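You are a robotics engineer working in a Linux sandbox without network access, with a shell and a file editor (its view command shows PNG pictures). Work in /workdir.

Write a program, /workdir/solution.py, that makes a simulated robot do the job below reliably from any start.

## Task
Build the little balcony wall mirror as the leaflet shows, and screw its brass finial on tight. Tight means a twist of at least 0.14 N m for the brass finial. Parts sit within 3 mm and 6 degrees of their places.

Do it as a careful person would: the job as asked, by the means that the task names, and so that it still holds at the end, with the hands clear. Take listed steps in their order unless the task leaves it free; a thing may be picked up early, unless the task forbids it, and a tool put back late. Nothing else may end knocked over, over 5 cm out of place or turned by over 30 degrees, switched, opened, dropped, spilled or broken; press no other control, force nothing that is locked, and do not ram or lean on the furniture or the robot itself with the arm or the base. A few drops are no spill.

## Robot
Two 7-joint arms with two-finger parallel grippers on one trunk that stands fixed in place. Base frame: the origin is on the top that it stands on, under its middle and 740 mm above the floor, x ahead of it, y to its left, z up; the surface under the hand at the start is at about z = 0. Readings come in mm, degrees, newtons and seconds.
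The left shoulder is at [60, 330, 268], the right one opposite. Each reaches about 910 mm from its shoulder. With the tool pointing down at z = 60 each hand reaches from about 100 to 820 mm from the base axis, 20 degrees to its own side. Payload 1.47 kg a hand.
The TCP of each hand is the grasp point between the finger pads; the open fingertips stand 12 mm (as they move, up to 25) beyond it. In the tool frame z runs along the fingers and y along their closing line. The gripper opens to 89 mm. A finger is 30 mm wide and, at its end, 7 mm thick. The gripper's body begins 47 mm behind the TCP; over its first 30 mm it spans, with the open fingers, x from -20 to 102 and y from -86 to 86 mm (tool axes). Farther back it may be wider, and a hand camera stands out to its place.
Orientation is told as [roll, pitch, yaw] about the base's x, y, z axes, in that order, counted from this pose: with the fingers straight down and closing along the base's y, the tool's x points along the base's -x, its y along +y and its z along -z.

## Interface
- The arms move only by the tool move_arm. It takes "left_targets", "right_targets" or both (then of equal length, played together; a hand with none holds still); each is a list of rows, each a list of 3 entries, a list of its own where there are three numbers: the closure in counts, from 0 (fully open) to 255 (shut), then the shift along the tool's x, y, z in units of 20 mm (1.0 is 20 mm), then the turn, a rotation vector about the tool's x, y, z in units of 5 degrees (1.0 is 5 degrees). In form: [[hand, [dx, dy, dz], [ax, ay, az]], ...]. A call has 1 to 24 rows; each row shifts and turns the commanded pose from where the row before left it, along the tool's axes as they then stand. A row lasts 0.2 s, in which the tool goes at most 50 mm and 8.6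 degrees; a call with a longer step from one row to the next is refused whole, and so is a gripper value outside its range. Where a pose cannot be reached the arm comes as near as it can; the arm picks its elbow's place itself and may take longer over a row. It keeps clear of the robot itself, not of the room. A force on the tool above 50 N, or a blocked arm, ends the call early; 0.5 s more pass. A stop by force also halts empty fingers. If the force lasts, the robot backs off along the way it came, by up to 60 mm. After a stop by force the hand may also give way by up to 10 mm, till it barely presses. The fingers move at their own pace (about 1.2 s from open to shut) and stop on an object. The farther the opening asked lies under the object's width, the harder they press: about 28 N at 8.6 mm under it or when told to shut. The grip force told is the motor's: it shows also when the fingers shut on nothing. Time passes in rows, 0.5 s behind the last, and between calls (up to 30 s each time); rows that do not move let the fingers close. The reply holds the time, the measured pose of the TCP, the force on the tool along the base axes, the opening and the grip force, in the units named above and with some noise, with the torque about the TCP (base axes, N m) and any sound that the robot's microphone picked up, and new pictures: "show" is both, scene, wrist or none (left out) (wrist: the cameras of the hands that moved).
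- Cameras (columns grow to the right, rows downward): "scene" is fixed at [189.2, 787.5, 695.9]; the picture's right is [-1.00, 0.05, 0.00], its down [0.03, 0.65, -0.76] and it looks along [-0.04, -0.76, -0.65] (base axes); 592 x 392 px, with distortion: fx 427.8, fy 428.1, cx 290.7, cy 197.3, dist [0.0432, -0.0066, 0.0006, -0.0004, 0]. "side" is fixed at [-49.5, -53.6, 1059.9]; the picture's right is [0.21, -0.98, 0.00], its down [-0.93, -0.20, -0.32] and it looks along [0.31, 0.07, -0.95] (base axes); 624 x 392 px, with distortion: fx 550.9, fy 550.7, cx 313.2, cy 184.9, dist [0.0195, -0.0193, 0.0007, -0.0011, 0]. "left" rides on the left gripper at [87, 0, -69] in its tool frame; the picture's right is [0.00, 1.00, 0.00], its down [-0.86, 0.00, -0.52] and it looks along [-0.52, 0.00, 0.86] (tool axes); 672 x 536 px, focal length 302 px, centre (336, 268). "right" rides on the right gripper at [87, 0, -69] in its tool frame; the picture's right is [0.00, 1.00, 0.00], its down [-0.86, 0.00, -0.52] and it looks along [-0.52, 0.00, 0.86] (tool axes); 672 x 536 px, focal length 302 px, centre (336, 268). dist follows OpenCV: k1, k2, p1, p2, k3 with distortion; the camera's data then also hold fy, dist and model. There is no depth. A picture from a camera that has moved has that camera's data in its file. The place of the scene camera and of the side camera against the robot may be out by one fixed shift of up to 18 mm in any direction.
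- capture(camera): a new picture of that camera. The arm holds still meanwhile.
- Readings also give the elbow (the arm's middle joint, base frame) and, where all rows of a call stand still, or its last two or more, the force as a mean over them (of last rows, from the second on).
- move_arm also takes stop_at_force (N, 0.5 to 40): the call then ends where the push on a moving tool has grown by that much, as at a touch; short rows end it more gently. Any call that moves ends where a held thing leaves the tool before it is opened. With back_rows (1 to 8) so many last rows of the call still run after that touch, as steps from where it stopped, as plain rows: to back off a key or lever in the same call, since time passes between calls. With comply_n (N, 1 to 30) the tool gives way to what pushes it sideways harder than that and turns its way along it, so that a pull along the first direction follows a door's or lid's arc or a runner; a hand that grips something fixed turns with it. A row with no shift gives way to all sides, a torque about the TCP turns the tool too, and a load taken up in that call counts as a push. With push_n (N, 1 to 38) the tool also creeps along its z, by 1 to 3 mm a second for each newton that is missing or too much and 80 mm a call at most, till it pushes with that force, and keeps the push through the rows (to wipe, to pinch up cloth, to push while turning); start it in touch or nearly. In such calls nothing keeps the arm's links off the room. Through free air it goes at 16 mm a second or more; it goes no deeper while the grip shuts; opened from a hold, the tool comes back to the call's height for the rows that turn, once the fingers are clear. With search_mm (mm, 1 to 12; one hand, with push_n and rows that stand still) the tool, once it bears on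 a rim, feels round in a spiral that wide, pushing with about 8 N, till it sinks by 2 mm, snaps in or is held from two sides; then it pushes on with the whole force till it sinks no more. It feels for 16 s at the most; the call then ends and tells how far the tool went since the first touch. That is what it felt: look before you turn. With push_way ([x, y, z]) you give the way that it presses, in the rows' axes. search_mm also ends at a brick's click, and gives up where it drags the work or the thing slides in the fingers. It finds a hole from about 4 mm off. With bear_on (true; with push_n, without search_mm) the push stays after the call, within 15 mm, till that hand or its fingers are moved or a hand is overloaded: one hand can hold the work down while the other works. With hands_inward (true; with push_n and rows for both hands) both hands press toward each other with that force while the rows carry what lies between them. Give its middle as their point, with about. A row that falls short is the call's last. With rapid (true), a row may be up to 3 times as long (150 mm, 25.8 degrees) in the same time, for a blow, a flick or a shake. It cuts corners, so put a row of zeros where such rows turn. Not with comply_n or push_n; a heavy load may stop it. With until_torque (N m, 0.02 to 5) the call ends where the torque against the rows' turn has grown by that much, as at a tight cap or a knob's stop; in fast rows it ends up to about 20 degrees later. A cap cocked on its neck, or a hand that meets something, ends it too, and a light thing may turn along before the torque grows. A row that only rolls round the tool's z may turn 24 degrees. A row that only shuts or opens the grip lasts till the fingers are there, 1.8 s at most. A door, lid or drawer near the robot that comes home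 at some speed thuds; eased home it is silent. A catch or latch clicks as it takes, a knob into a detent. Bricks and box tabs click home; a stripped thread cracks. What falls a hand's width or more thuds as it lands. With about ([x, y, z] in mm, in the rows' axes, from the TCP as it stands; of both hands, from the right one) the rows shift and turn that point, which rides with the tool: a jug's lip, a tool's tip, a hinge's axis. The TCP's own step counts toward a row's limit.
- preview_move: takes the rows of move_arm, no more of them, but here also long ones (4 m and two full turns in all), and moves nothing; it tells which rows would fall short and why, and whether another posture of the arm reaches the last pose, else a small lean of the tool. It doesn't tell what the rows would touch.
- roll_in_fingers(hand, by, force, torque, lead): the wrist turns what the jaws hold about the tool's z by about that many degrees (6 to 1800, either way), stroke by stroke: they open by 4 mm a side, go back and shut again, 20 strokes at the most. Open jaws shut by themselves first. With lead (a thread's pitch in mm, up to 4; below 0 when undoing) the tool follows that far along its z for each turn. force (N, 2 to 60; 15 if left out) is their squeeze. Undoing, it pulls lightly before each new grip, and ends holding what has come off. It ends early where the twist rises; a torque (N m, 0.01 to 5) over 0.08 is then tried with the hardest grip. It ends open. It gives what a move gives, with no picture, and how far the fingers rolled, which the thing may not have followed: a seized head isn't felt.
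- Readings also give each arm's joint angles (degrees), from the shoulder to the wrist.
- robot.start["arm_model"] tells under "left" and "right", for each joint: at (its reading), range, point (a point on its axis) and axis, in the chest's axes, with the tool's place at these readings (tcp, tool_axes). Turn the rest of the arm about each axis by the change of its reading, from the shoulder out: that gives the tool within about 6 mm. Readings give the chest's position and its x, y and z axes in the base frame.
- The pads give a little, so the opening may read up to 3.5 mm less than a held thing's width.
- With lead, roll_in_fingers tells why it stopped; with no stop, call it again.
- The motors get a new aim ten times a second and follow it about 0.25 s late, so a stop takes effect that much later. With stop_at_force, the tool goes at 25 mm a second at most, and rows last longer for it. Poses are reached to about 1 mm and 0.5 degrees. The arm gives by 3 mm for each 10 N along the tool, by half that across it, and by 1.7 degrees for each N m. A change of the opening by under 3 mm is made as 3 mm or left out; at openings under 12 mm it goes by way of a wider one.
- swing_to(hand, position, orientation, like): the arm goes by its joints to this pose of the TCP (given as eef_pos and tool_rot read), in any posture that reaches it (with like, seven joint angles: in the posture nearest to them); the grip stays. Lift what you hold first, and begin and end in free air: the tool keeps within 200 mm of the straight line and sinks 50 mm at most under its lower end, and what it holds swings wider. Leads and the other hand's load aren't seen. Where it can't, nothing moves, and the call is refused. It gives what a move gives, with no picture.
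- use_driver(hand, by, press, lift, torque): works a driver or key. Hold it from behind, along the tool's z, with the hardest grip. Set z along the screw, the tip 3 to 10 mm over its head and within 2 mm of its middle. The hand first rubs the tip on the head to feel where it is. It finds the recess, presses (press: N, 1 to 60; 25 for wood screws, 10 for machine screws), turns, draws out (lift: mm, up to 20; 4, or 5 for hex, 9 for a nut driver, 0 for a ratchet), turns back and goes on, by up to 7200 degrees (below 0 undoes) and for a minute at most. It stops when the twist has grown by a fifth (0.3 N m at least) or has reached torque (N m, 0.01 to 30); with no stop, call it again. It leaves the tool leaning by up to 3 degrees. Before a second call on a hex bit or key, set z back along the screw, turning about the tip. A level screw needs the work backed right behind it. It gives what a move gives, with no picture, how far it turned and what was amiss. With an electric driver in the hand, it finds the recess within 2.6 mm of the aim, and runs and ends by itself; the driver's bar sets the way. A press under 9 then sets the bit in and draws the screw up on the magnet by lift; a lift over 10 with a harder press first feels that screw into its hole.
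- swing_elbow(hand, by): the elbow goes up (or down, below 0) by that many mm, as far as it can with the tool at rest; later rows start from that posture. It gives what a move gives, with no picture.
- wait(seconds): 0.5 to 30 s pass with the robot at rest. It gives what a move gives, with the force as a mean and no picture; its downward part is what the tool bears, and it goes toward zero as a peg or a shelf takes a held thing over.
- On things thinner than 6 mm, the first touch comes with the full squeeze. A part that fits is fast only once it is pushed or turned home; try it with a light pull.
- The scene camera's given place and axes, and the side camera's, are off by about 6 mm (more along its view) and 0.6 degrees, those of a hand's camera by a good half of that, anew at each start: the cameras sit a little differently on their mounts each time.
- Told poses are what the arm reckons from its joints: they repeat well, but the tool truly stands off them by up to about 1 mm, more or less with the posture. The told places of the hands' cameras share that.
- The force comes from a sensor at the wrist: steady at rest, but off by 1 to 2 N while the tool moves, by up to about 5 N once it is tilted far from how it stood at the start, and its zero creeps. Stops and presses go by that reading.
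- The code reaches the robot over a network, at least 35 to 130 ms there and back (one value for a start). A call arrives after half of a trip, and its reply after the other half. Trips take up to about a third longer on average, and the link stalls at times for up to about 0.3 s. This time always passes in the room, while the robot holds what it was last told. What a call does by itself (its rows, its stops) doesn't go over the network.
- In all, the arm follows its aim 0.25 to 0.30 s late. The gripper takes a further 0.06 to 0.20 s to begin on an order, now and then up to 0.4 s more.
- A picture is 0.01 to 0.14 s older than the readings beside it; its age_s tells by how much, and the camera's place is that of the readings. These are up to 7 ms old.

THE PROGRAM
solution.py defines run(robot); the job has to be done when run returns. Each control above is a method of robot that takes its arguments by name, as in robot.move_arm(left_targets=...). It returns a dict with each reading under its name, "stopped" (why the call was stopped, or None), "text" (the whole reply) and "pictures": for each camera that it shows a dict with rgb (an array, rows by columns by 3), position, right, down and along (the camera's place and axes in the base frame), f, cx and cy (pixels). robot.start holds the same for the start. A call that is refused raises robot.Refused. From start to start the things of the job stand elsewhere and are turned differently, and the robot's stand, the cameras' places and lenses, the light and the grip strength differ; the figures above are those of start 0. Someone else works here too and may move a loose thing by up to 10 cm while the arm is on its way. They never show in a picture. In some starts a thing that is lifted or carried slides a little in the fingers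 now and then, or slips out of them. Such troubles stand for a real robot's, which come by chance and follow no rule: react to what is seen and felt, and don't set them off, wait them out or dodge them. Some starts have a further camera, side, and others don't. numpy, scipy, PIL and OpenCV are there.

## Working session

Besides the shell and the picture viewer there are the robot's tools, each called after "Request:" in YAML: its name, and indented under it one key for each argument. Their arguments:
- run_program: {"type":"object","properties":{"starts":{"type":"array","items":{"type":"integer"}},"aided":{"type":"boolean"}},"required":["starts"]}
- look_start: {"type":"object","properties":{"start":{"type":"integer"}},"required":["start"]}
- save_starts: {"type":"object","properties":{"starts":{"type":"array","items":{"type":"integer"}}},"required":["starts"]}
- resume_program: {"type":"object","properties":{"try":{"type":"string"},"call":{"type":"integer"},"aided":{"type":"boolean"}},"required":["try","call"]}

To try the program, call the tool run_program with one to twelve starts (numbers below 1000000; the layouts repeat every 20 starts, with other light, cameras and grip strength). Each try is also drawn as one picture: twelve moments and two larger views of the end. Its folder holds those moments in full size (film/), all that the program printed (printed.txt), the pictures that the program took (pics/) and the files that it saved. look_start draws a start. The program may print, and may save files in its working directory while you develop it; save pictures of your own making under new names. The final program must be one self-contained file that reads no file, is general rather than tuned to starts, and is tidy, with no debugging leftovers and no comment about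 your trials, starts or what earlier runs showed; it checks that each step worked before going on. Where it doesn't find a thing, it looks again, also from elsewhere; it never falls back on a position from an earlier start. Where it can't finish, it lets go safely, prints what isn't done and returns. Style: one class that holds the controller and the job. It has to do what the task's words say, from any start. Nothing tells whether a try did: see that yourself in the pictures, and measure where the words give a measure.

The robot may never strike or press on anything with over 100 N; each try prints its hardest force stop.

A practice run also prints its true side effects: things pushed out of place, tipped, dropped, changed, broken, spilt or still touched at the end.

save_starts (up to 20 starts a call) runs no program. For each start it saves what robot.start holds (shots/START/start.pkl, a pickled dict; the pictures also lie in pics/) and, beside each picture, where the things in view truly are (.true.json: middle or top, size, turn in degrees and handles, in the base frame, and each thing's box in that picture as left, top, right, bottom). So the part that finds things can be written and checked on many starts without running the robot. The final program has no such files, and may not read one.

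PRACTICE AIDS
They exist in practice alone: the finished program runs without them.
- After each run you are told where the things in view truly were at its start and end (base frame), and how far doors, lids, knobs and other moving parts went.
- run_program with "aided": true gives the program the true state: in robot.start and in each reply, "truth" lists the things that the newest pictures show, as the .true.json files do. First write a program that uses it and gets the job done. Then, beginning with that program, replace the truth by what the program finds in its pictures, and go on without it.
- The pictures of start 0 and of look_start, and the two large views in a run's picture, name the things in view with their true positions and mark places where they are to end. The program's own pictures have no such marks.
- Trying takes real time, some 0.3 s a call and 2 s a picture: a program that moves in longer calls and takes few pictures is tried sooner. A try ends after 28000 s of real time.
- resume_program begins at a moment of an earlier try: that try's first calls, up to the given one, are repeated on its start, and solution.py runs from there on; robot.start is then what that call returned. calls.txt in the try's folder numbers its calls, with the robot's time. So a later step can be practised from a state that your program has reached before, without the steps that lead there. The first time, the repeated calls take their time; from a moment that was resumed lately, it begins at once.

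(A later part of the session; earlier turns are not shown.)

View /workdir/pics/a.png

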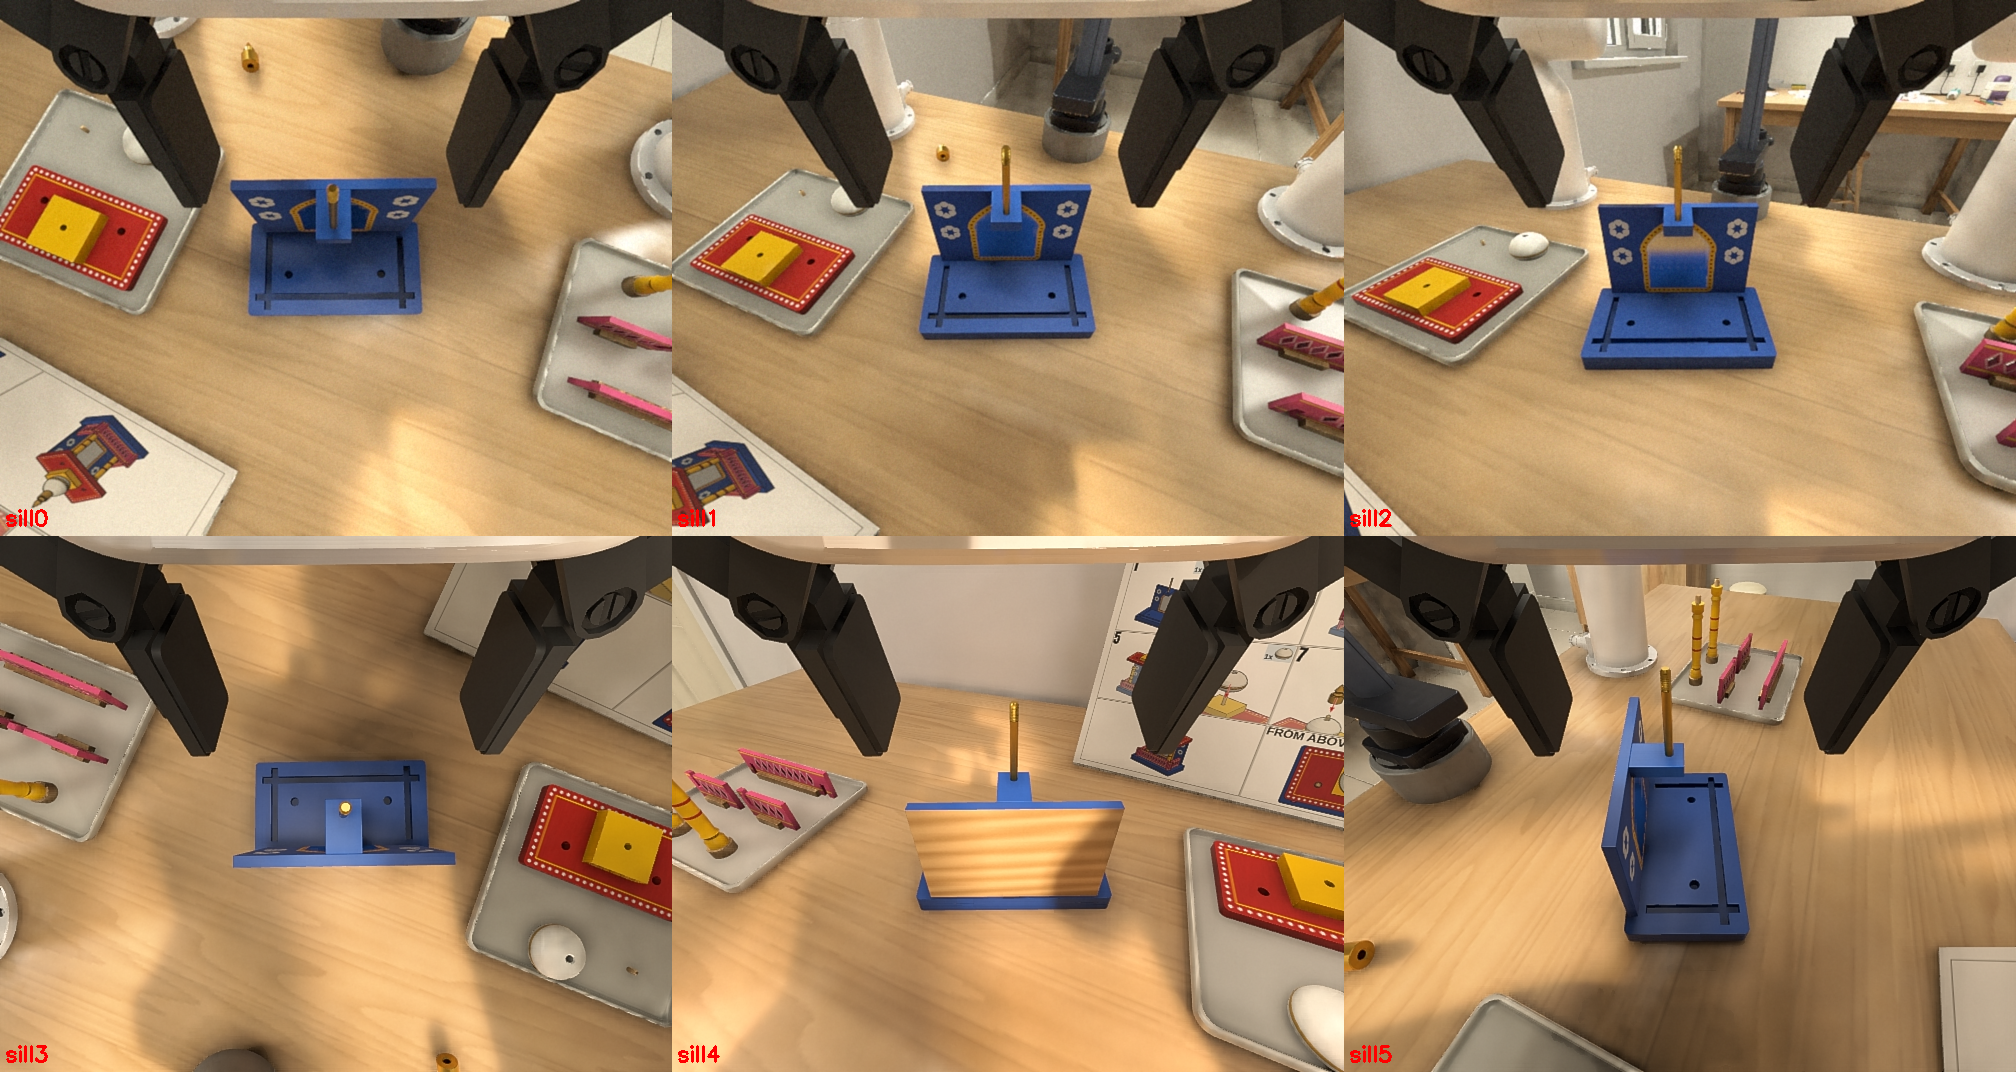

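View /workdir/pics/b.png

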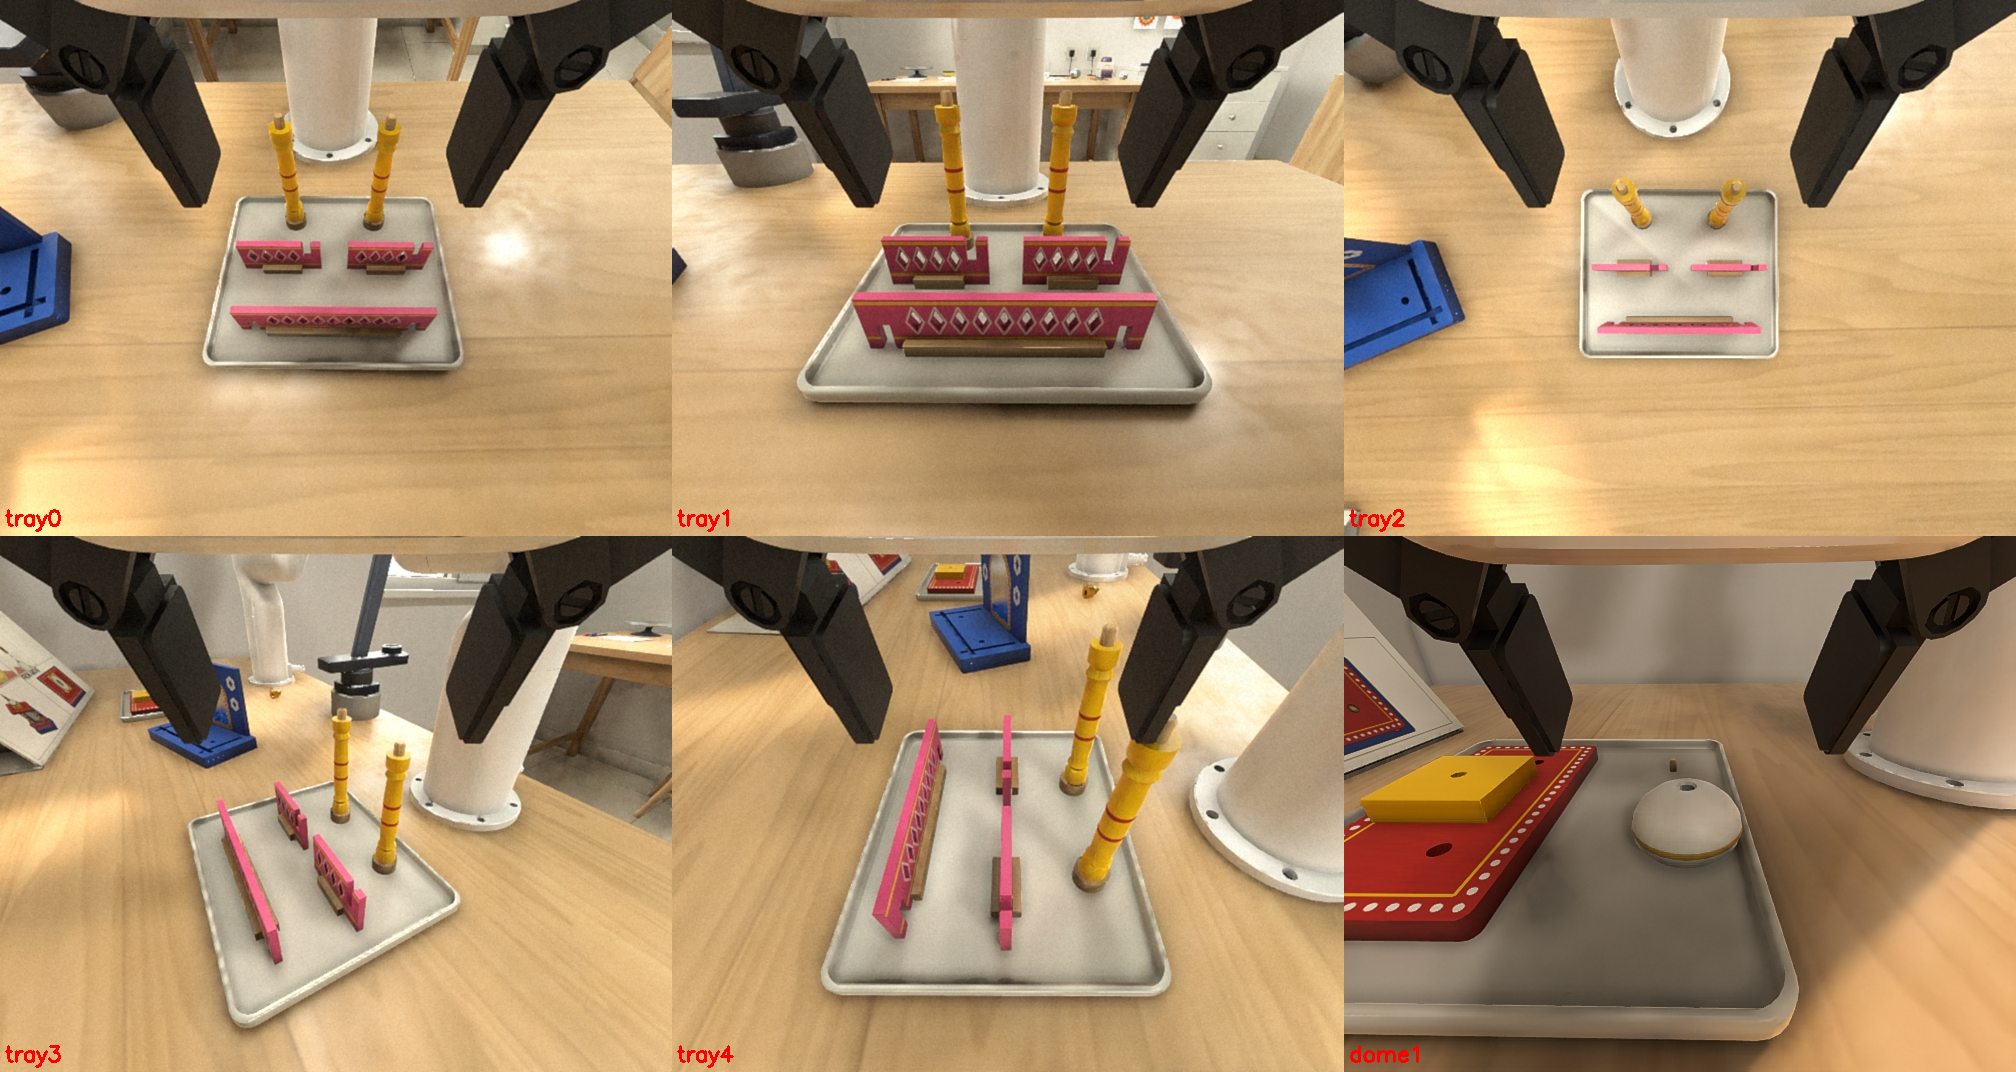

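View /workdir/pics/c.png

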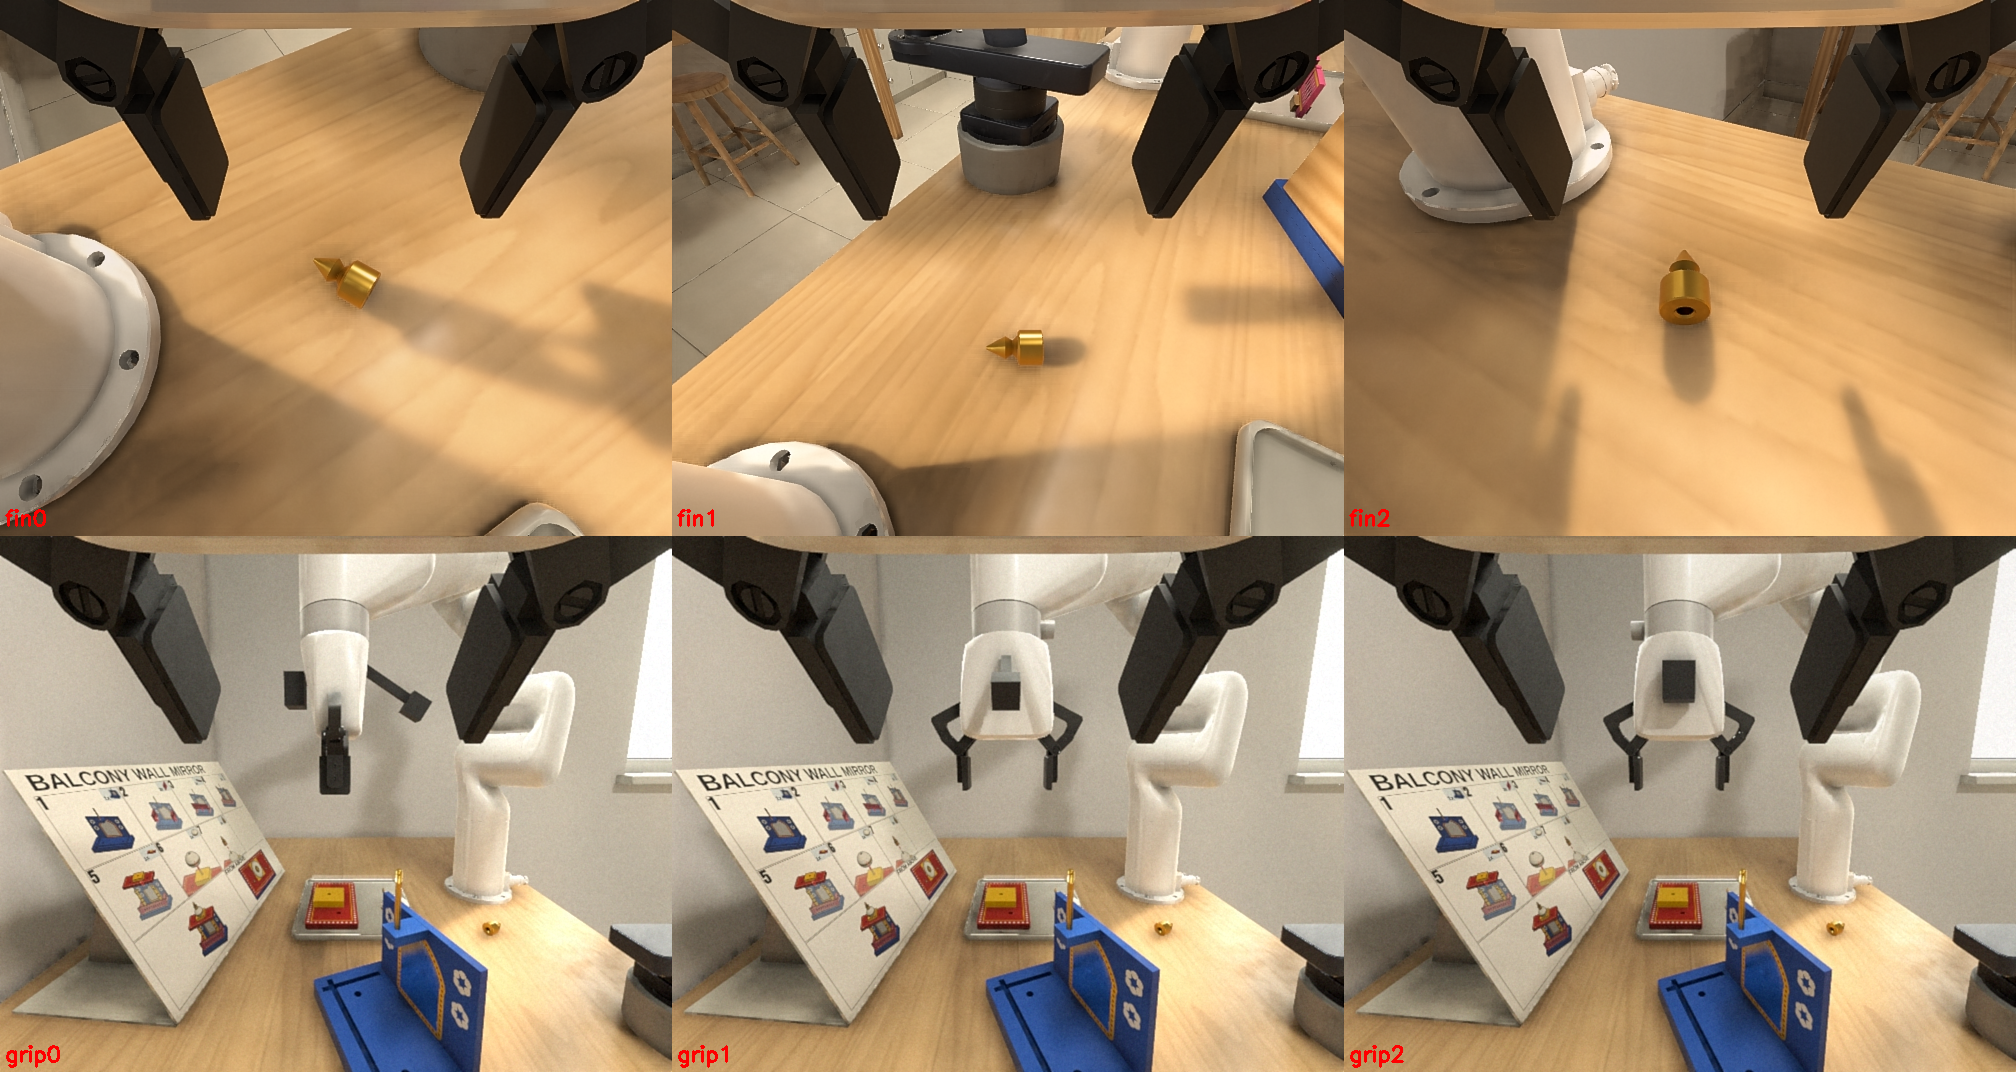

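```bash
cd /workdir; cat > dev/ortho.py <<'E'
import pickle,cv2,numpy as np
from scipy.spatial.transform import Rotation as Rot
def load(n): return pickle.load(open(n+'.pkl','rb'))
def cam(pic):
    R=np.array([pic['right'],pic['down'],pic['along']]).T
    U,_,V=np.linalg.svd(R); return np.array(pic['position']),U@V
def proj(pic,P,c=None):
    t,R=cam(pic) if c is None else c
    q=(P-t)@R
    return np.stack([q[...,0]/q[...,2]*pic['f']+pic['cx'],q[...,1]/q[...,2]*pic['f']+pic['cy']],-1)
def ortho(pic,o,a,b,ra,rb,s=5,c=None,grid=10):
    u=np.arange(ra[0]*s,ra[1]*s+1)/s; v=np.arange(rb[1]*s,rb[0]*s-1,-1)/s
    P=np.array(o)+u[None,:,None]*np.array(a)+v[:,None,None]*np.array(b)
    m=proj(pic,P,c).astype(np.float32)
    im=cv2.remap(np.ascontiguousarray(pic['rgb'][...,::-1]),m[...,0],m[...,1],cv2.INTER_CUBIC)
    if grid:
        for x in range(int(np.ceil(ra[0]/grid))*grid,int(ra[1])+1,grid):
            X=int((x-ra[0])*s); cv2.line(im,(X,0),(X,8),(255,255,255),1); cv2.putText(im,str(x),(X-10,20),0,0.35,(255,255,255),1)
            for y in range(int(np.ceil(rb[0]/grid))*grid,int(rb[1])+1,grid):
                Y=int((rb[1]-y)*s); cv2.circle(im,(X,Y),1,(0,255,0),-1)
        for y in range(int(np.ceil(rb[0]/grid))*grid,int(rb[1])+1,grid):
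            Y=int((rb[1]-y)*s); cv2.putText(im,str(y),(2,Y+4),0,0.35,(255,255,255),1)
    return im
E
cat > dev/t2.py <<'E'
exec(open('/workdir/dev/ortho.py').read())
D='/workdir/runs/004_start0/'
y=np.radians(111);X=np.array([np.cos(y),np.sin(y),0]);Y=np.array([-np.sin(y),np.cos(y),0]);Z=np.array([0,0,1.]);o=np.array([303,4,0.])
ims=[ortho(load(D+n)['pic'],o+Z*16,X,Y,(-95,95),(-55,55),s=4) for n in('sill0','sill1','sill3','sill5')]
ims2=[ortho(load(D+n)['pic'],o+Y*39,X,Z,(-95,95),(0,190),s=4) for n in('sill2',)]+[ortho(load(D+n)['pic'],o,Y,Z,(-95,95),(0,190),s=4) for n in('sill5',)]
cv2.imwrite('/workdir/pics/a.png',np.vstack([np.hstack(ims[:2]),np.hstack(ims[2:])]))
E
python3 dev/t2.py
```

```text
(no output)
```

View /workdir/pics/a.png

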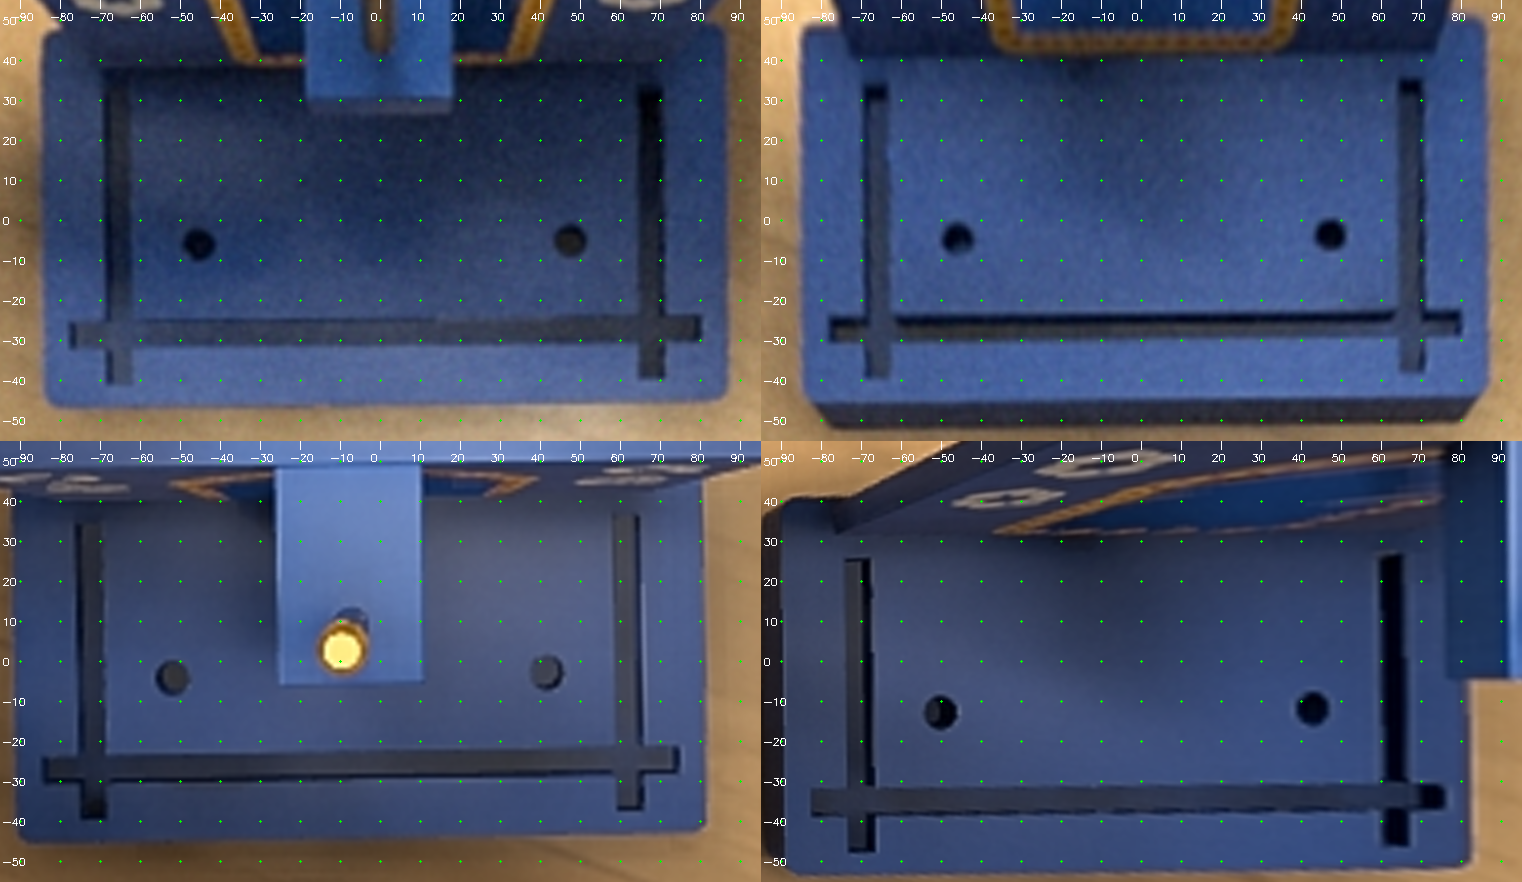

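```bash
cd /workdir; cat > dev/t2.py <<'E'
exec(open('/workdir/dev/ortho.py').read())
D='/workdir/runs/004_start0/'
y=np.radians(111);X=np.array([np.cos(y),np.sin(y),0]);Y=np.array([-np.sin(y),np.cos(y),0]);Z=np.array([0,0,1.]);o=np.array([303,4,0.])
ims2=[ortho(load(D+n)['pic'],o+Y*39,X,Z,(-95,95),(0,190),s=4) for n in('sill2',)]+[ortho(load(D+n)['pic'],o-X*4-Y*6,Y,Z,(-75,75),(0,190),s=4) for n in('sill5',)]
cv2.imwrite('/workdir/pics/a.png',np.hstack(ims2))
E
python3 dev/t2.py
```

```text
(no output)
```

View /workdir/pics/a.png

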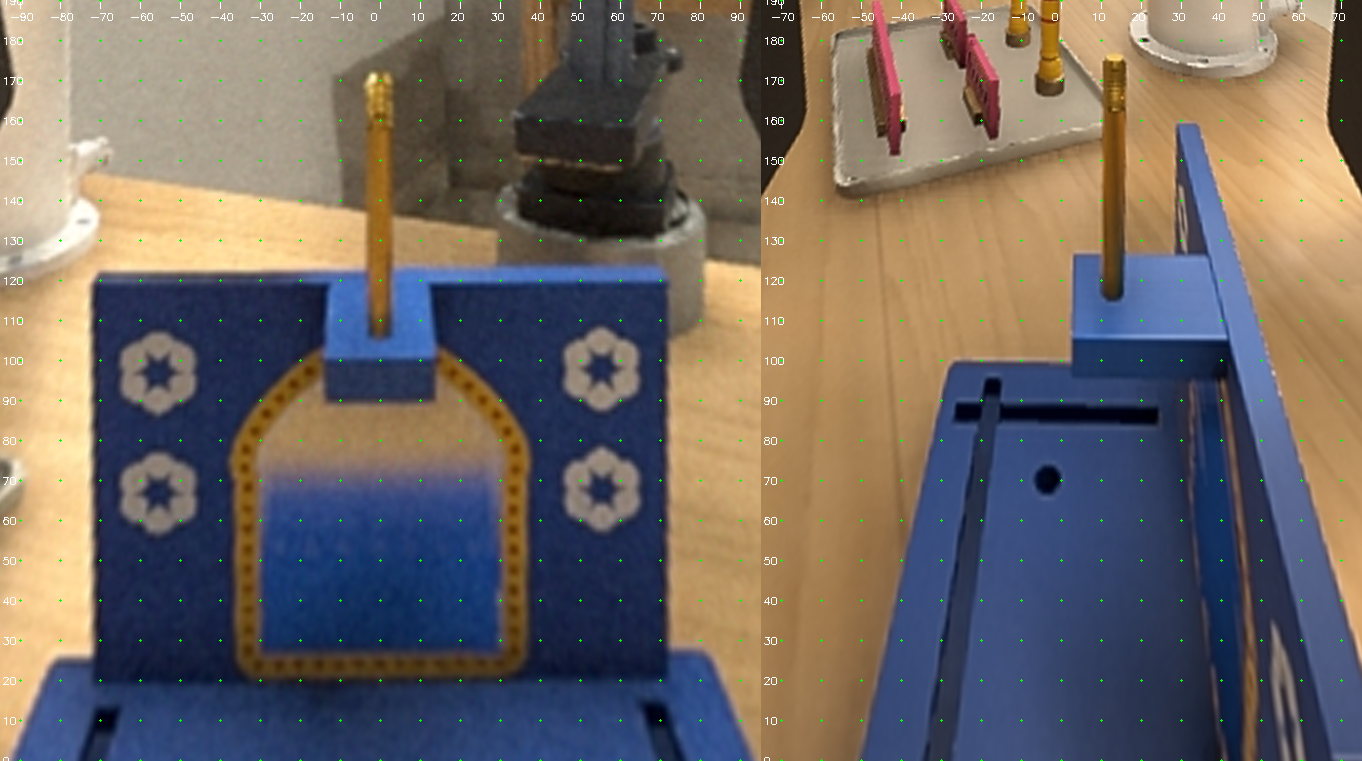

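```bash
cd /workdir; cat > dev/meas.py <<'E'
exec(open('/workdir/dev/ortho.py').read())
from scipy.optimize import least_squares
from scipy.ndimage import map_coordinates
np.set_printoptions(precision=2,suppress=True,linewidth=160)
def rz(a):
    c,s=np.cos(np.radians(a)),np.sin(np.radians(a)); return np.array([[c,-s,0],[s,c,0],[0,0,1.]])
def seg(a,b,n,tag):
    a=np.array(a,float);b=np.array(b,float);t=(np.arange(n)+0.5)/n
    return [(a+(b-a)*u,(b-a)/np.linalg.norm(b-a),tag) for u in t]
def circ(c,r,n,tag):
    return [(np.array(c,float)+r*np.array([np.cos(a),np.sin(a),0]),np.array([-np.sin(a),np.cos(a),0]),tag) for a in np.arange(n)*2*np.pi/n]
def hidden(eye,P,boxes,eps=0.15):
    d=eye-P; out=np.zeros(len(P),bool)
    for lo,hi in boxes:
        with np.errstate(all='ignore'):
            a=(np.array(lo)+eps-P)/d; b=(np.array(hi)-eps-P)/d
        t0=np.minimum(a,b).max(1); t1=np.maximum(a,b).min(1)
        out|=(t1>np.maximum(t0,0))&(t0<1)
    return out
def corrected(pic,c,dv=np.zeros(3)):
    t,R=cam(pic); return t+R@c[:3]+dv,R@Rot.from_rotvec(np.radians(c[3:])).as_matrix()
def fingermask(pic):
    g=cv2.GaussianBlur(pic['rgb'],(0,0),1.5).astype(int)
    m=((g.max(2)<85)&(g[...,2]-g[...,0]<8)).astype(np.uint8); m[:300]=0
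    m=cv2.morphologyEx(m,cv2.MORPH_OPEN,np.ones((9,9)))
    m[505:]=1
    return cv2.dilate(m,np.ones((11,11)))>0
def search(img,uv,n,L):
    s=np.arange(-L-1,L+1.01,0.5); t=np.stack([-n[:,1],n[:,0]],1)
    prof=0
    for o in(-1,0,1):
        m=(uv[:,None]+s[None,:,None]*n[:,None]+o*t[:,None]).astype(np.float32)
        prof=prof+cv2.remap(img,m[...,0],m[...,1],cv2.INTER_CUBIC,borderMode=cv2.BORDER_REPLICATE)/3
    g=np.linalg.norm(prof[:,2:]-prof[:,:-2],axis=2); s=s[1:-1]
    pk=(g[:,1:-1]>=g[:,:-2])&(g[:,1:-1]>g[:,2:])
    sc=np.minimum(g[:,1:-1],25)*pk*np.exp(-0.5*(s[1:-1]/(0.6*L))**2)
    k=sc.argmax(1)+1; i=np.arange(len(uv))
    a,b,c=g[i,k-1],g[i,k],g[i,k+1]
    off=s[k]+0.25*(a-c)/np.minimum(a-2*b+c,-1e-6)
    return off,b*(sc.max(1)>0)
def fit(views,model,par,free,Ls=(10,7,5,4,3,2,2,1.5,1.5),prior={},minG=5):
    # par: dict name->value ; model(par,eye_in_obj)->(edges,boxes)
    names=list(free)
    def unpack(x):
        p=dict(par); p.update(zip(names,x)); return p
    def frames(p,i):
        h,pic=views[i][:2]
        c=np.array([p[h+str(k)] for k in range(6)]); dv=np.array([p.get('v%d_%d'%(i,k),0) for k in range(3)])
        t,R=corrected(pic,c,dv); Ro=rz(p['yaw']); o=np.array([p['x'],p['y'],p.get('z',0)])
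        return (t-o)@Ro,Ro.T@R
    imgs=[cv2.GaussianBlur(v[1]['rgb'].astype(np.float32),(0,0),0.6) for v in views]; masks=[fingermask(v[1]) for v in views]
    x=np.array([par.get(n,0.) for n in names],float); x0=x.copy()
    for L in Ls:
        p=unpack(x); obs=[]
        for i,v in enumerate(views):
            c=frames(p,i); E,boxes=model(p,c[0]); P=np.array([e[0] for e in E]);T=np.array([e[1] for e in E])
            uv=proj(v[1],P,c); t=proj(v[1],P+T*0.2,c)-uv; t/=np.linalg.norm(t,axis=1)[:,None]; n=np.stack([-t[:,1],t[:,0]],1)
            ok=~hidden(c[0],P,boxes)&(uv[:,0]>4)&(uv[:,0]<667)&(uv[:,1]>4)&(uv[:,1]<531)&np.array([e[2]!='off' for e in E])
            ok[ok]&=~masks[i][uv[ok,1].astype(int),uv[ok,0].astype(int)]
            off,g=search(imgs[i],uv,n,L); ok&=g>minG
            obs.append((ok,n[ok],(uv+n*off[:,None])[ok],[e[2] for e,o in zip(E,ok) if o]))
        def res(x):
            p=unpack(x); r=[];E=None
            for i,v in enumerate(views):
                c=frames(p,i)
                if E is None or getattr(model,'round',0): E=np.array([e[0] for e in model(p,c[0])[0]])
                ok,n,q,_=obs[i]; r.append(((proj(v[1],E[ok],c)-q)*n).sum(1))
            r.append(np.array([(x[k]-x0[k])/prior[nm]*0.5 for k,nm in enumerate(names) if nm in prior]))
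            return np.concatenate(r)
        sol=least_squares(res,x,loss='cauchy',f_scale=max(0.3,L/5),max_nfev=6); x=sol.x
    r=res(x); print('n',len(r),'med',np.median(np.abs(r)).round(3))
    p=unpack(x); vis=[]
    for i,v in enumerate(views):
        c=frames(p,i); E=np.array([e[0] for e in model(p,c[0])[0]]); uv=proj(v[1],E,c); ok=obs[i][0]
        lo=np.maximum(uv.min(0)-12,0).astype(int); hi=np.minimum(uv.max(0)+12,[672,536]).astype(int); S=min(640/(hi[0]-lo[0]),500/(hi[1]-lo[1]))
        im=cv2.resize(v[1]['rgb'][lo[1]:hi[1],lo[0]:hi[0],::-1],None,fx=S,fy=S,interpolation=cv2.INTER_CUBIC)
        for q in uv[ok]: cv2.circle(im,tuple((((q-lo+0.5)*S-0.5)*16).astype(int)),16,(0,255,0),-1,cv2.LINE_AA,4)
        o=np.zeros((502,642,3),np.uint8); o[:im.shape[0],:im.shape[1]]=im[::-1,::-1]; vis.append(o)
    while len(vis)%3: vis.append(vis[0]*0)
    cv2.imwrite('/workdir/pics/a.png',np.vstack([np.hstack(vis[i:i+3]) for i in range(0,len(vis),3)]))
    return p
def sill(p,eye):
    E=[];z=p['zt'];W=p['W'];Dp=p['D']
    E+=seg((-80,-Dp,z),(80,-Dp,z),24,'')+seg((-80,-Dp,0),(80,-Dp,0),16,'')+seg((-80,Dp,0),(80,Dp,0),16,'')
    for s in(-1,1):
        E+=seg((s*W,-42,z),(s*W,42,z),14,'')+seg((s*W,-42,0),(s*W,42,0),10,'')
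        for k in(-1,1):
            E+=seg((s*p['sx']+k*p['sw']/2,-22,z),(s*p['sx']+k*p['sw']/2,30,z),10,'')
        E+=seg((s*p['sx']-1,p['s1'],z),(s*p['sx']+1,p['s1'],z),2,'')+seg((s*p['sx']-1,p['s0'],z),(s*p['sx']+1,p['s0'],z),2,'')
        E+=seg((-60,p['fy']+s*p['fw']/2,z),(60,p['fy']+s*p['fw']/2,z),20,'')
        E+=seg((s*p['fx'],p['fy']-1,z),(s*p['fx'],p['fy']+1,z),2,'')
        E+=circ((s*p['hx'],p['hy'],z),p['hr'],10,'')
        E+=seg((s*p['wx'],p['w0'],25),(s*p['wx'],p['w0'],112),10,'' if eye[0]*s<70 else 'off')+seg((s*p['wx'],p['w1'],25),(s*p['wx'],p['w1'],112),10,'' if eye[0]*s>70 or eye[1]>47 else 'off')
        E+=seg((s*16,p['w0'],p['wz']),(s*68,p['w0'],p['wz']),8,'')+seg((0,p['w1'],p['wz']),(s*68,p['w1'],p['wz']),10,'')
        E+=seg((s*p['bx'],8,p['wz']),(s*p['bx'],36,p['wz']),6,'')
        d=np.array([0,p['ty']])-eye[:2]; d=np.array([-d[1],d[0]])/np.linalg.norm(d)*s*p['tr']
        E+=seg((d[0],p['ty']+d[1],125),(d[0],p['ty']+d[1],170),8,'' if np.hypot(eye[0],eye[1]-13)>80 else 'off')
    E+=seg((-10,p['by'],p['wz']),(10,p['by'],p['wz']),5,'')+seg((-10,p['by'],p['bz']),(10,p['by'],p['bz']),5,'')
    boxes=[((-W,-Dp,0),(W,Dp,z)),((-p['wx'],p['w0'],0),(p['wx'],p['w1'],p['wz'])),((-p['bx'],p['by'],p['bz']),(p['bx'],p['w1'],p['wz']))]
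    return E,boxes
sill.round=1
E
cat > dev/t3.py <<'E'
exec(open('/workdir/dev/meas.py').read())
D='/workdir/runs/004_start0/'
views=[(h,load(D+n)['pic']) for h,n in[('l','sill0'),('l','sill1'),('l','sill2'),('l','sill6'),('r','sill3'),('r','sill4'),('r','sill5')]]
dims=dict(zt=18,W=85,D=47,sx=66,sw=6.6,s0=-40,s1=33,fy=-28,fw=6.6,fx=78.3,hx=46,hy=-6,hr=4,wx=71,w0=38,w1=44,wz=118,bx=12,by=4,bz=108,ty=13,tr=3)
par=dict(x=303,y=4,yaw=111.3,**dims,**{h+str(k):0 for h in'lr' for k in range(6)})
cams=[h+str(k) for h in'lr' for k in range(6)]
prior={c:(3 if int(c[1])<3 else 0.5) for c in cams}
par.update(r0=-4.5,r1=3)
sill.round=0
p=fit(views,sill,par,['x','y','yaw']+cams,prior=prior,Ls=(10,7,5,4,3))
print({k:round(float(v),2) for k,v in p.items()})
sill.round=1
vs=['v%d_%d'%(i,k) for i in range(len(views)) for k in range(3)]
prior.update({v:0.15 for v in vs})
p=fit(views,sill,p,['x','y','yaw']+cams+list(dims)+vs,prior=prior,Ls=(4,3,2,1.5))
print({k:round(float(v),2) for k,v in p.items()})
pickle.dump(p,open('/workdir/dev/p0.pkl','wb'))
E
time python3 dev/t3.py
```

```text
n 1440 med 0.432
{'x': 303.91, 'y': 5.26, 'yaw': 112.06, 'zt': 18.0, 'W': 85.0, 'D': 47.0, 'sx': 66.0, 'sw': 6.6, 's0': -40.0, 's1': 33.0, 'fy': -28.0, 'fw': 6.6, 'fx': 78.3, 'hx': 46.0, 'hy': -6.0, 'hr': 4.0, 'wx': 71.0, 'w0': 38.0, 'w1': 44.0, 'wz': 118.0, 'bx': 12.0, 'by': 4.0, 'bz': 108.0, 'ty': 13.0, 'tr': 3.0, 'l0': -2.75, 'l1': -0.06, 'l2': 0.6, 'l3': 0.36, 'l4': 0.51, 'l5': -0.31, 'r0': -9.41, 'r1': 4.3, 'r2': 3.97, 'r3': -0.05, 'r4': 1.56, 'r5': 0.21}
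n 1447 med 0.125
{'x': 302.67, 'y': 4.31, 'yaw': 111.59, 'zt': 17.25, 'W': 85.34, 'D': 47.64, 'sx': 66.48, 'sw': 6.6, 's0': -41.78, 's1': 31.19, 'fy': -29.52, 'fw': 6.75, 'fx': 78.73, 'hx': 46.31, 'hy': -7.26, 'hr': 3.69, 'wx': 72.0, 'w0': 37.11, 'w1': 44.63, 'wz': 117.9, 'bx': 12.2, 'by': 0.87, 'bz': 107.85, 'ty': 11.16, 'tr': 2.72, 'l0': -1.89, 'l1': -0.59, 'l2': -0.4, 'l3': 0.17, 'l4': 0.32, 'l5': 0.05, 'r0': -6.67, 'r1': 4.92, 'r2': 2.16, 'r3': 0.05, 'r4': 0.94, 'r5': 0.38, 'v0_0': 0.01, 'v0_1': -0.8, 'v0_2': 0.05, 'v1_0': 0.52, 'v1_1': -0.11, 'v1_2': 0.02, 'v2_0': 0.79, 'v2_1': 0.06, 'v2_2': -0.42, 'v3_0': -0.59, 'v3_1': -0.1, 'v3_2': -0.04, 'v4_0': -0.95, 'v4_1': 0.03, 'v4_2': 0.0, 'v5_0': -2.04, 'v5_1': 0.05, 'v5_2': -0.56, 'v6_0': 0.01, 'v6_1': 0.01, 'v6_2': -1.08}
real	0m12.410s
user	0m14.715s
sys	0m0.092s
```

View /workdir/pics/a.png

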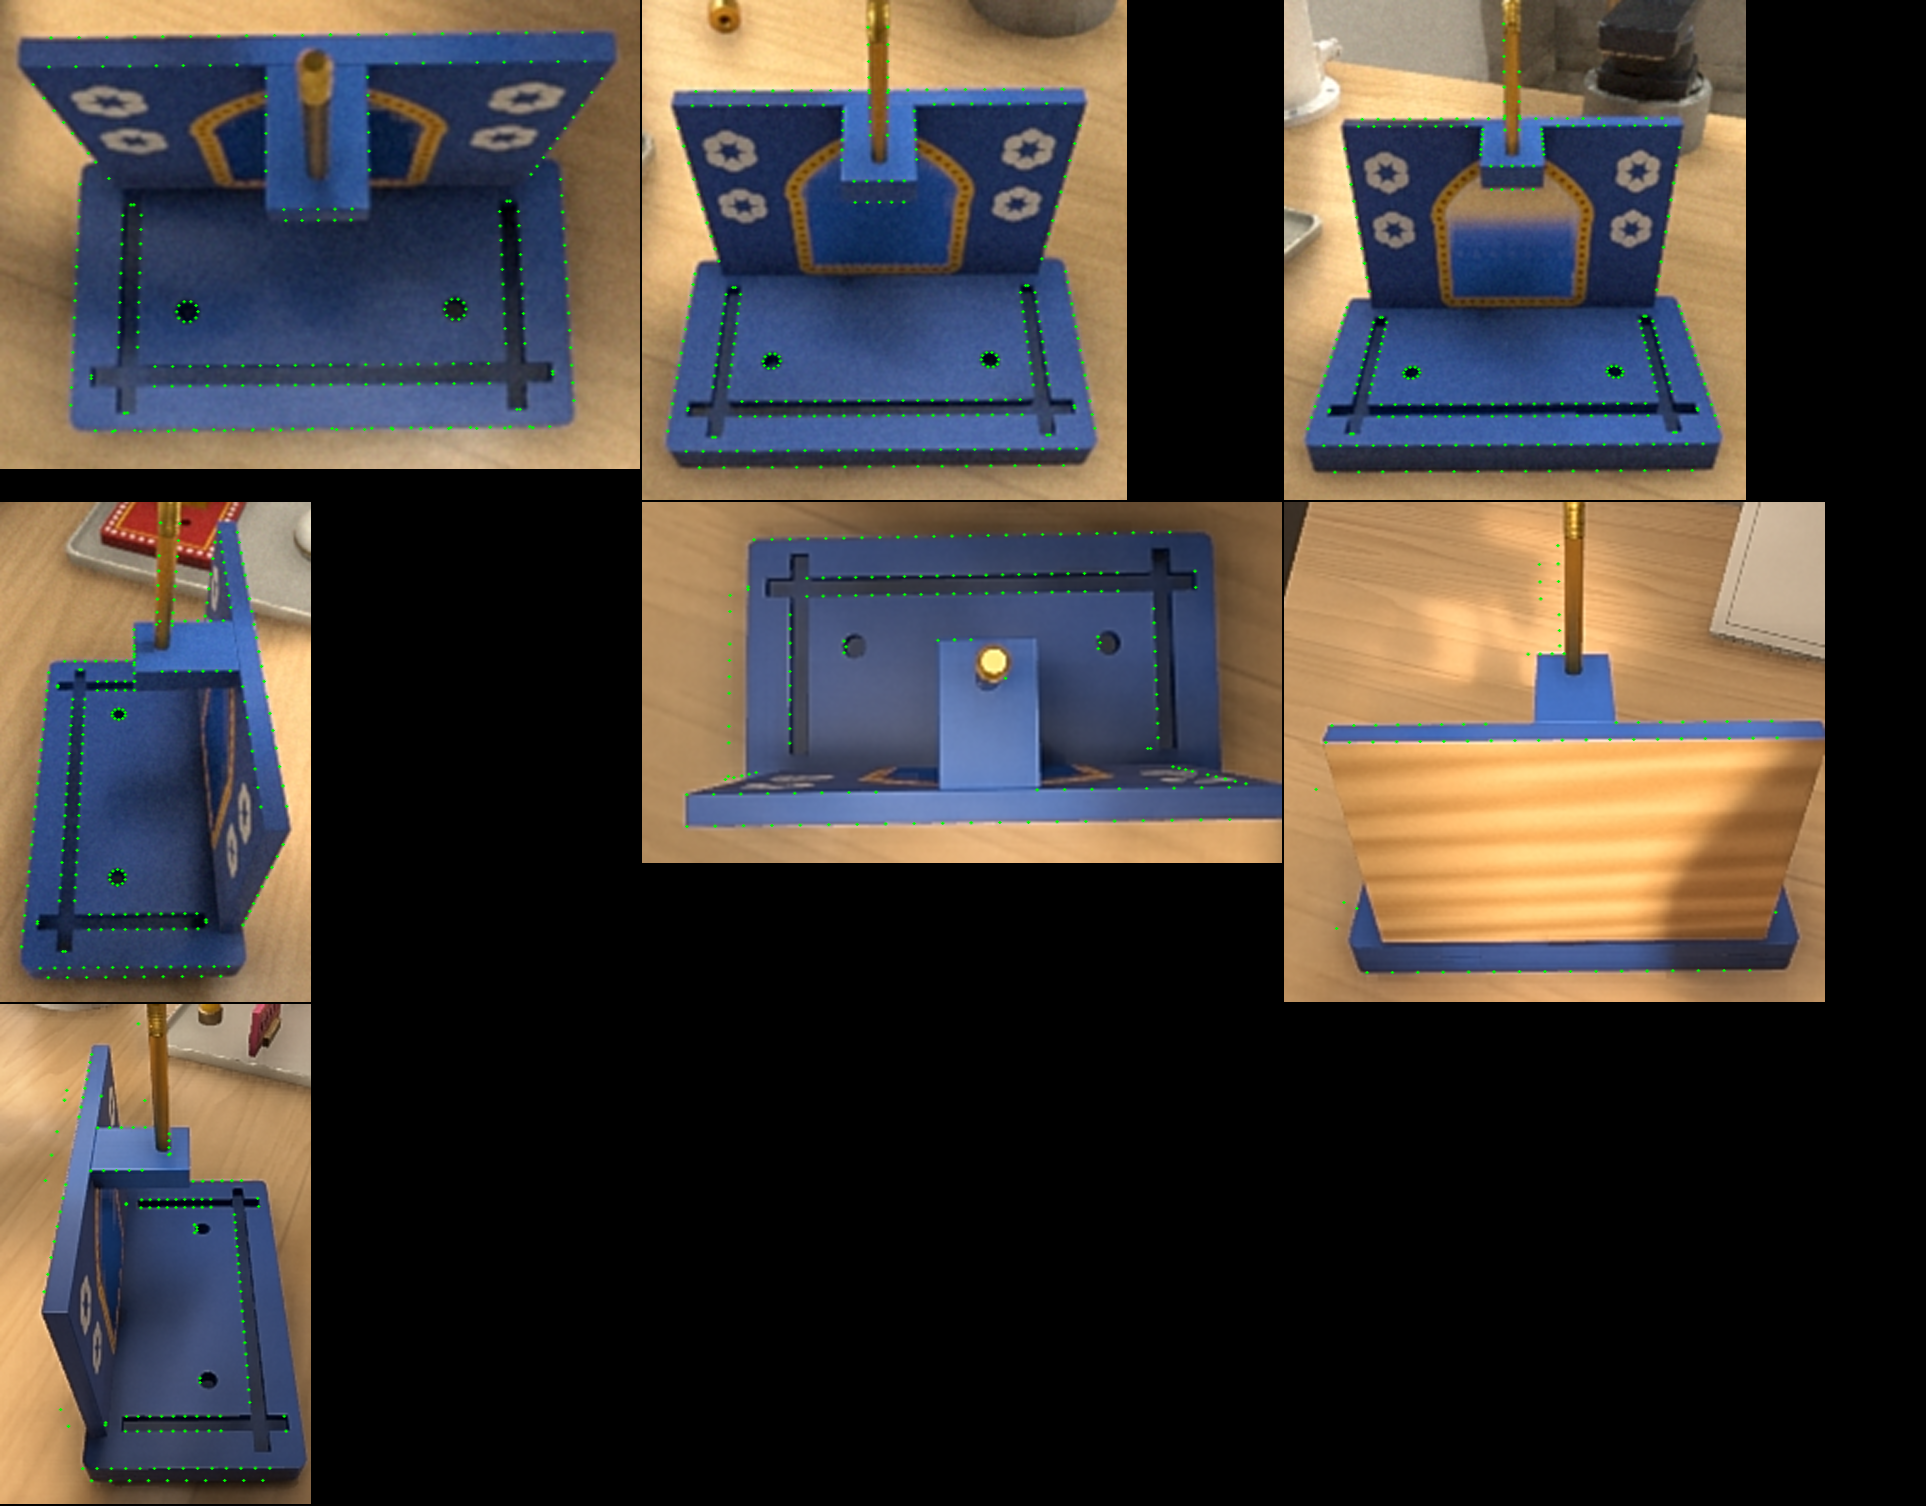

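```bash
cd /workdir; cat > dev/t3.py <<'E'
exec(open('/workdir/dev/meas.py').read())
D='/workdir/runs/004_start0/'
views=[(h,load(D+n)['pic']) for h,n in[('l','sill0'),('l','sill1'),('l','sill2'),('l','sill6'),('r','sill3'),('r','sill4'),('r','sill5')]]
dims=dict(zt=17,W=85,D=47,sx=66,sw=6.6,s0=-41.5,s1=31.2,fy=-29.3,fw=6.6,fx=78.3,hx=46,hy=-7,hr=3.7,wx=72,w0=37,w1=45,wz=118,bx=12,by=1,bz=108,ty=11,tr=3)
par=dict(x=303,y=4,z=0,yaw=111.5,**dims,**{h+str(k):0 for h in'lr' for k in range(6)})
cams=[h+str(k) for h in'lr' for k in range(6)]
prior={c:(3 if int(c[1])<3 else 0.5) for c in cams}
par.update(r0=-4.5,r1=3,l0=-1)
par.update(r0=-2.5,r1=3,r4=-0.3)
sill.round=0
p=fit(views,sill,par,['x','y','yaw']+cams,prior=prior,Ls=(7,5,4,3))
print({k:round(float(v),2) for k,v in p.items()})
sill.round=1
vs=['v%d_%d'%(i,k) for i in range(len(views)) for k in range(3)]
prior.update({v:0.15 for v in vs})
p=fit(views,sill,p,['x','y','z','yaw']+cams+list(dims)+vs,prior=prior,Ls=(4,3,2,1.5))
print({k:round(float(v),2) for k,v in p.items()})
pickle.dump(p,open('/workdir/dev/p0.pkl','wb'))
E
time python3 dev/t3.py
```

```text
n 1451 med 0.387
{'x': 303.23, 'y': 5.06, 'z': 0.0, 'yaw': 111.87, 'zt': 17.0, 'W': 85.0, 'D': 47.0, 'sx': 66.0, 'sw': 6.6, 's0': -41.5, 's1': 31.2, 'fy': -29.3, 'fw': 6.6, 'fx': 78.3, 'hx': 46.0, 'hy': -7.0, 'hr': 3.7, 'wx': 72.0, 'w0': 37.0, 'w1': 45.0, 'wz': 118.0, 'bx': 12.0, 'by': 1.0, 'bz': 108.0, 'ty': 11.0, 'tr': 3.0, 'l0': -2.8, 'l1': 0.14, 'l2': 0.05, 'l3': 0.47, 'l4': 0.5, 'l5': -0.23, 'r0': -9.49, 'r1': 3.51, 'r2': 4.34, 'r3': -0.13, 'r4': 1.58, 'r5': 0.18}
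n 1446 med 0.137
{'x': 303.31, 'y': 4.66, 'z': 5.43, 'yaw': 111.55, 'zt': 16.93, 'W': 84.14, 'D': 46.93, 'sx': 65.54, 'sw': 6.5, 's0': -41.17, 's1': 30.55, 'fy': -29.01, 'fw': 6.61, 'fx': 77.64, 'hx': 45.66, 'hy': -7.14, 'hr': 3.63, 'wx': 70.99, 'w0': 36.69, 'w1': 44.08, 'wz': 116.15, 'bx': 12.01, 'by': 0.92, 'bz': 106.41, 'ty': 10.71, 'tr': 2.71, 'l0': -1.53, 'l1': 1.31, 'l2': -0.94, 'l3': 0.19, 'l4': 0.3, 'l5': 0.08, 'r0': -5.92, 'r1': 5.43, 'r2': 0.76, 'r3': 0.14, 'r4': 0.93, 'r5': 0.42, 'v0_0': 1.32, 'v0_1': 0.06, 'v0_2': 0.04, 'v1_0': -0.02, 'v1_1': 0.05, 'v1_2': -0.1, 'v2_0': -0.94, 'v2_1': -0.19, 'v2_2': -0.07, 'v3_0': 0.05, 'v3_1': -0.71, 'v3_2': 0.07, 'v4_0': 0.06, 'v4_1': -0.05, 'v4_2': -0.01, 'v5_0': 1.77, 'v5_1': 0.06, 'v5_2': 0.74, 'v6_0': -0.0, 'v6_1': 3.33, 'v6_2': -0.41}
real	0m8.167s
user	0m9.813s
sys	0m0.072s
```

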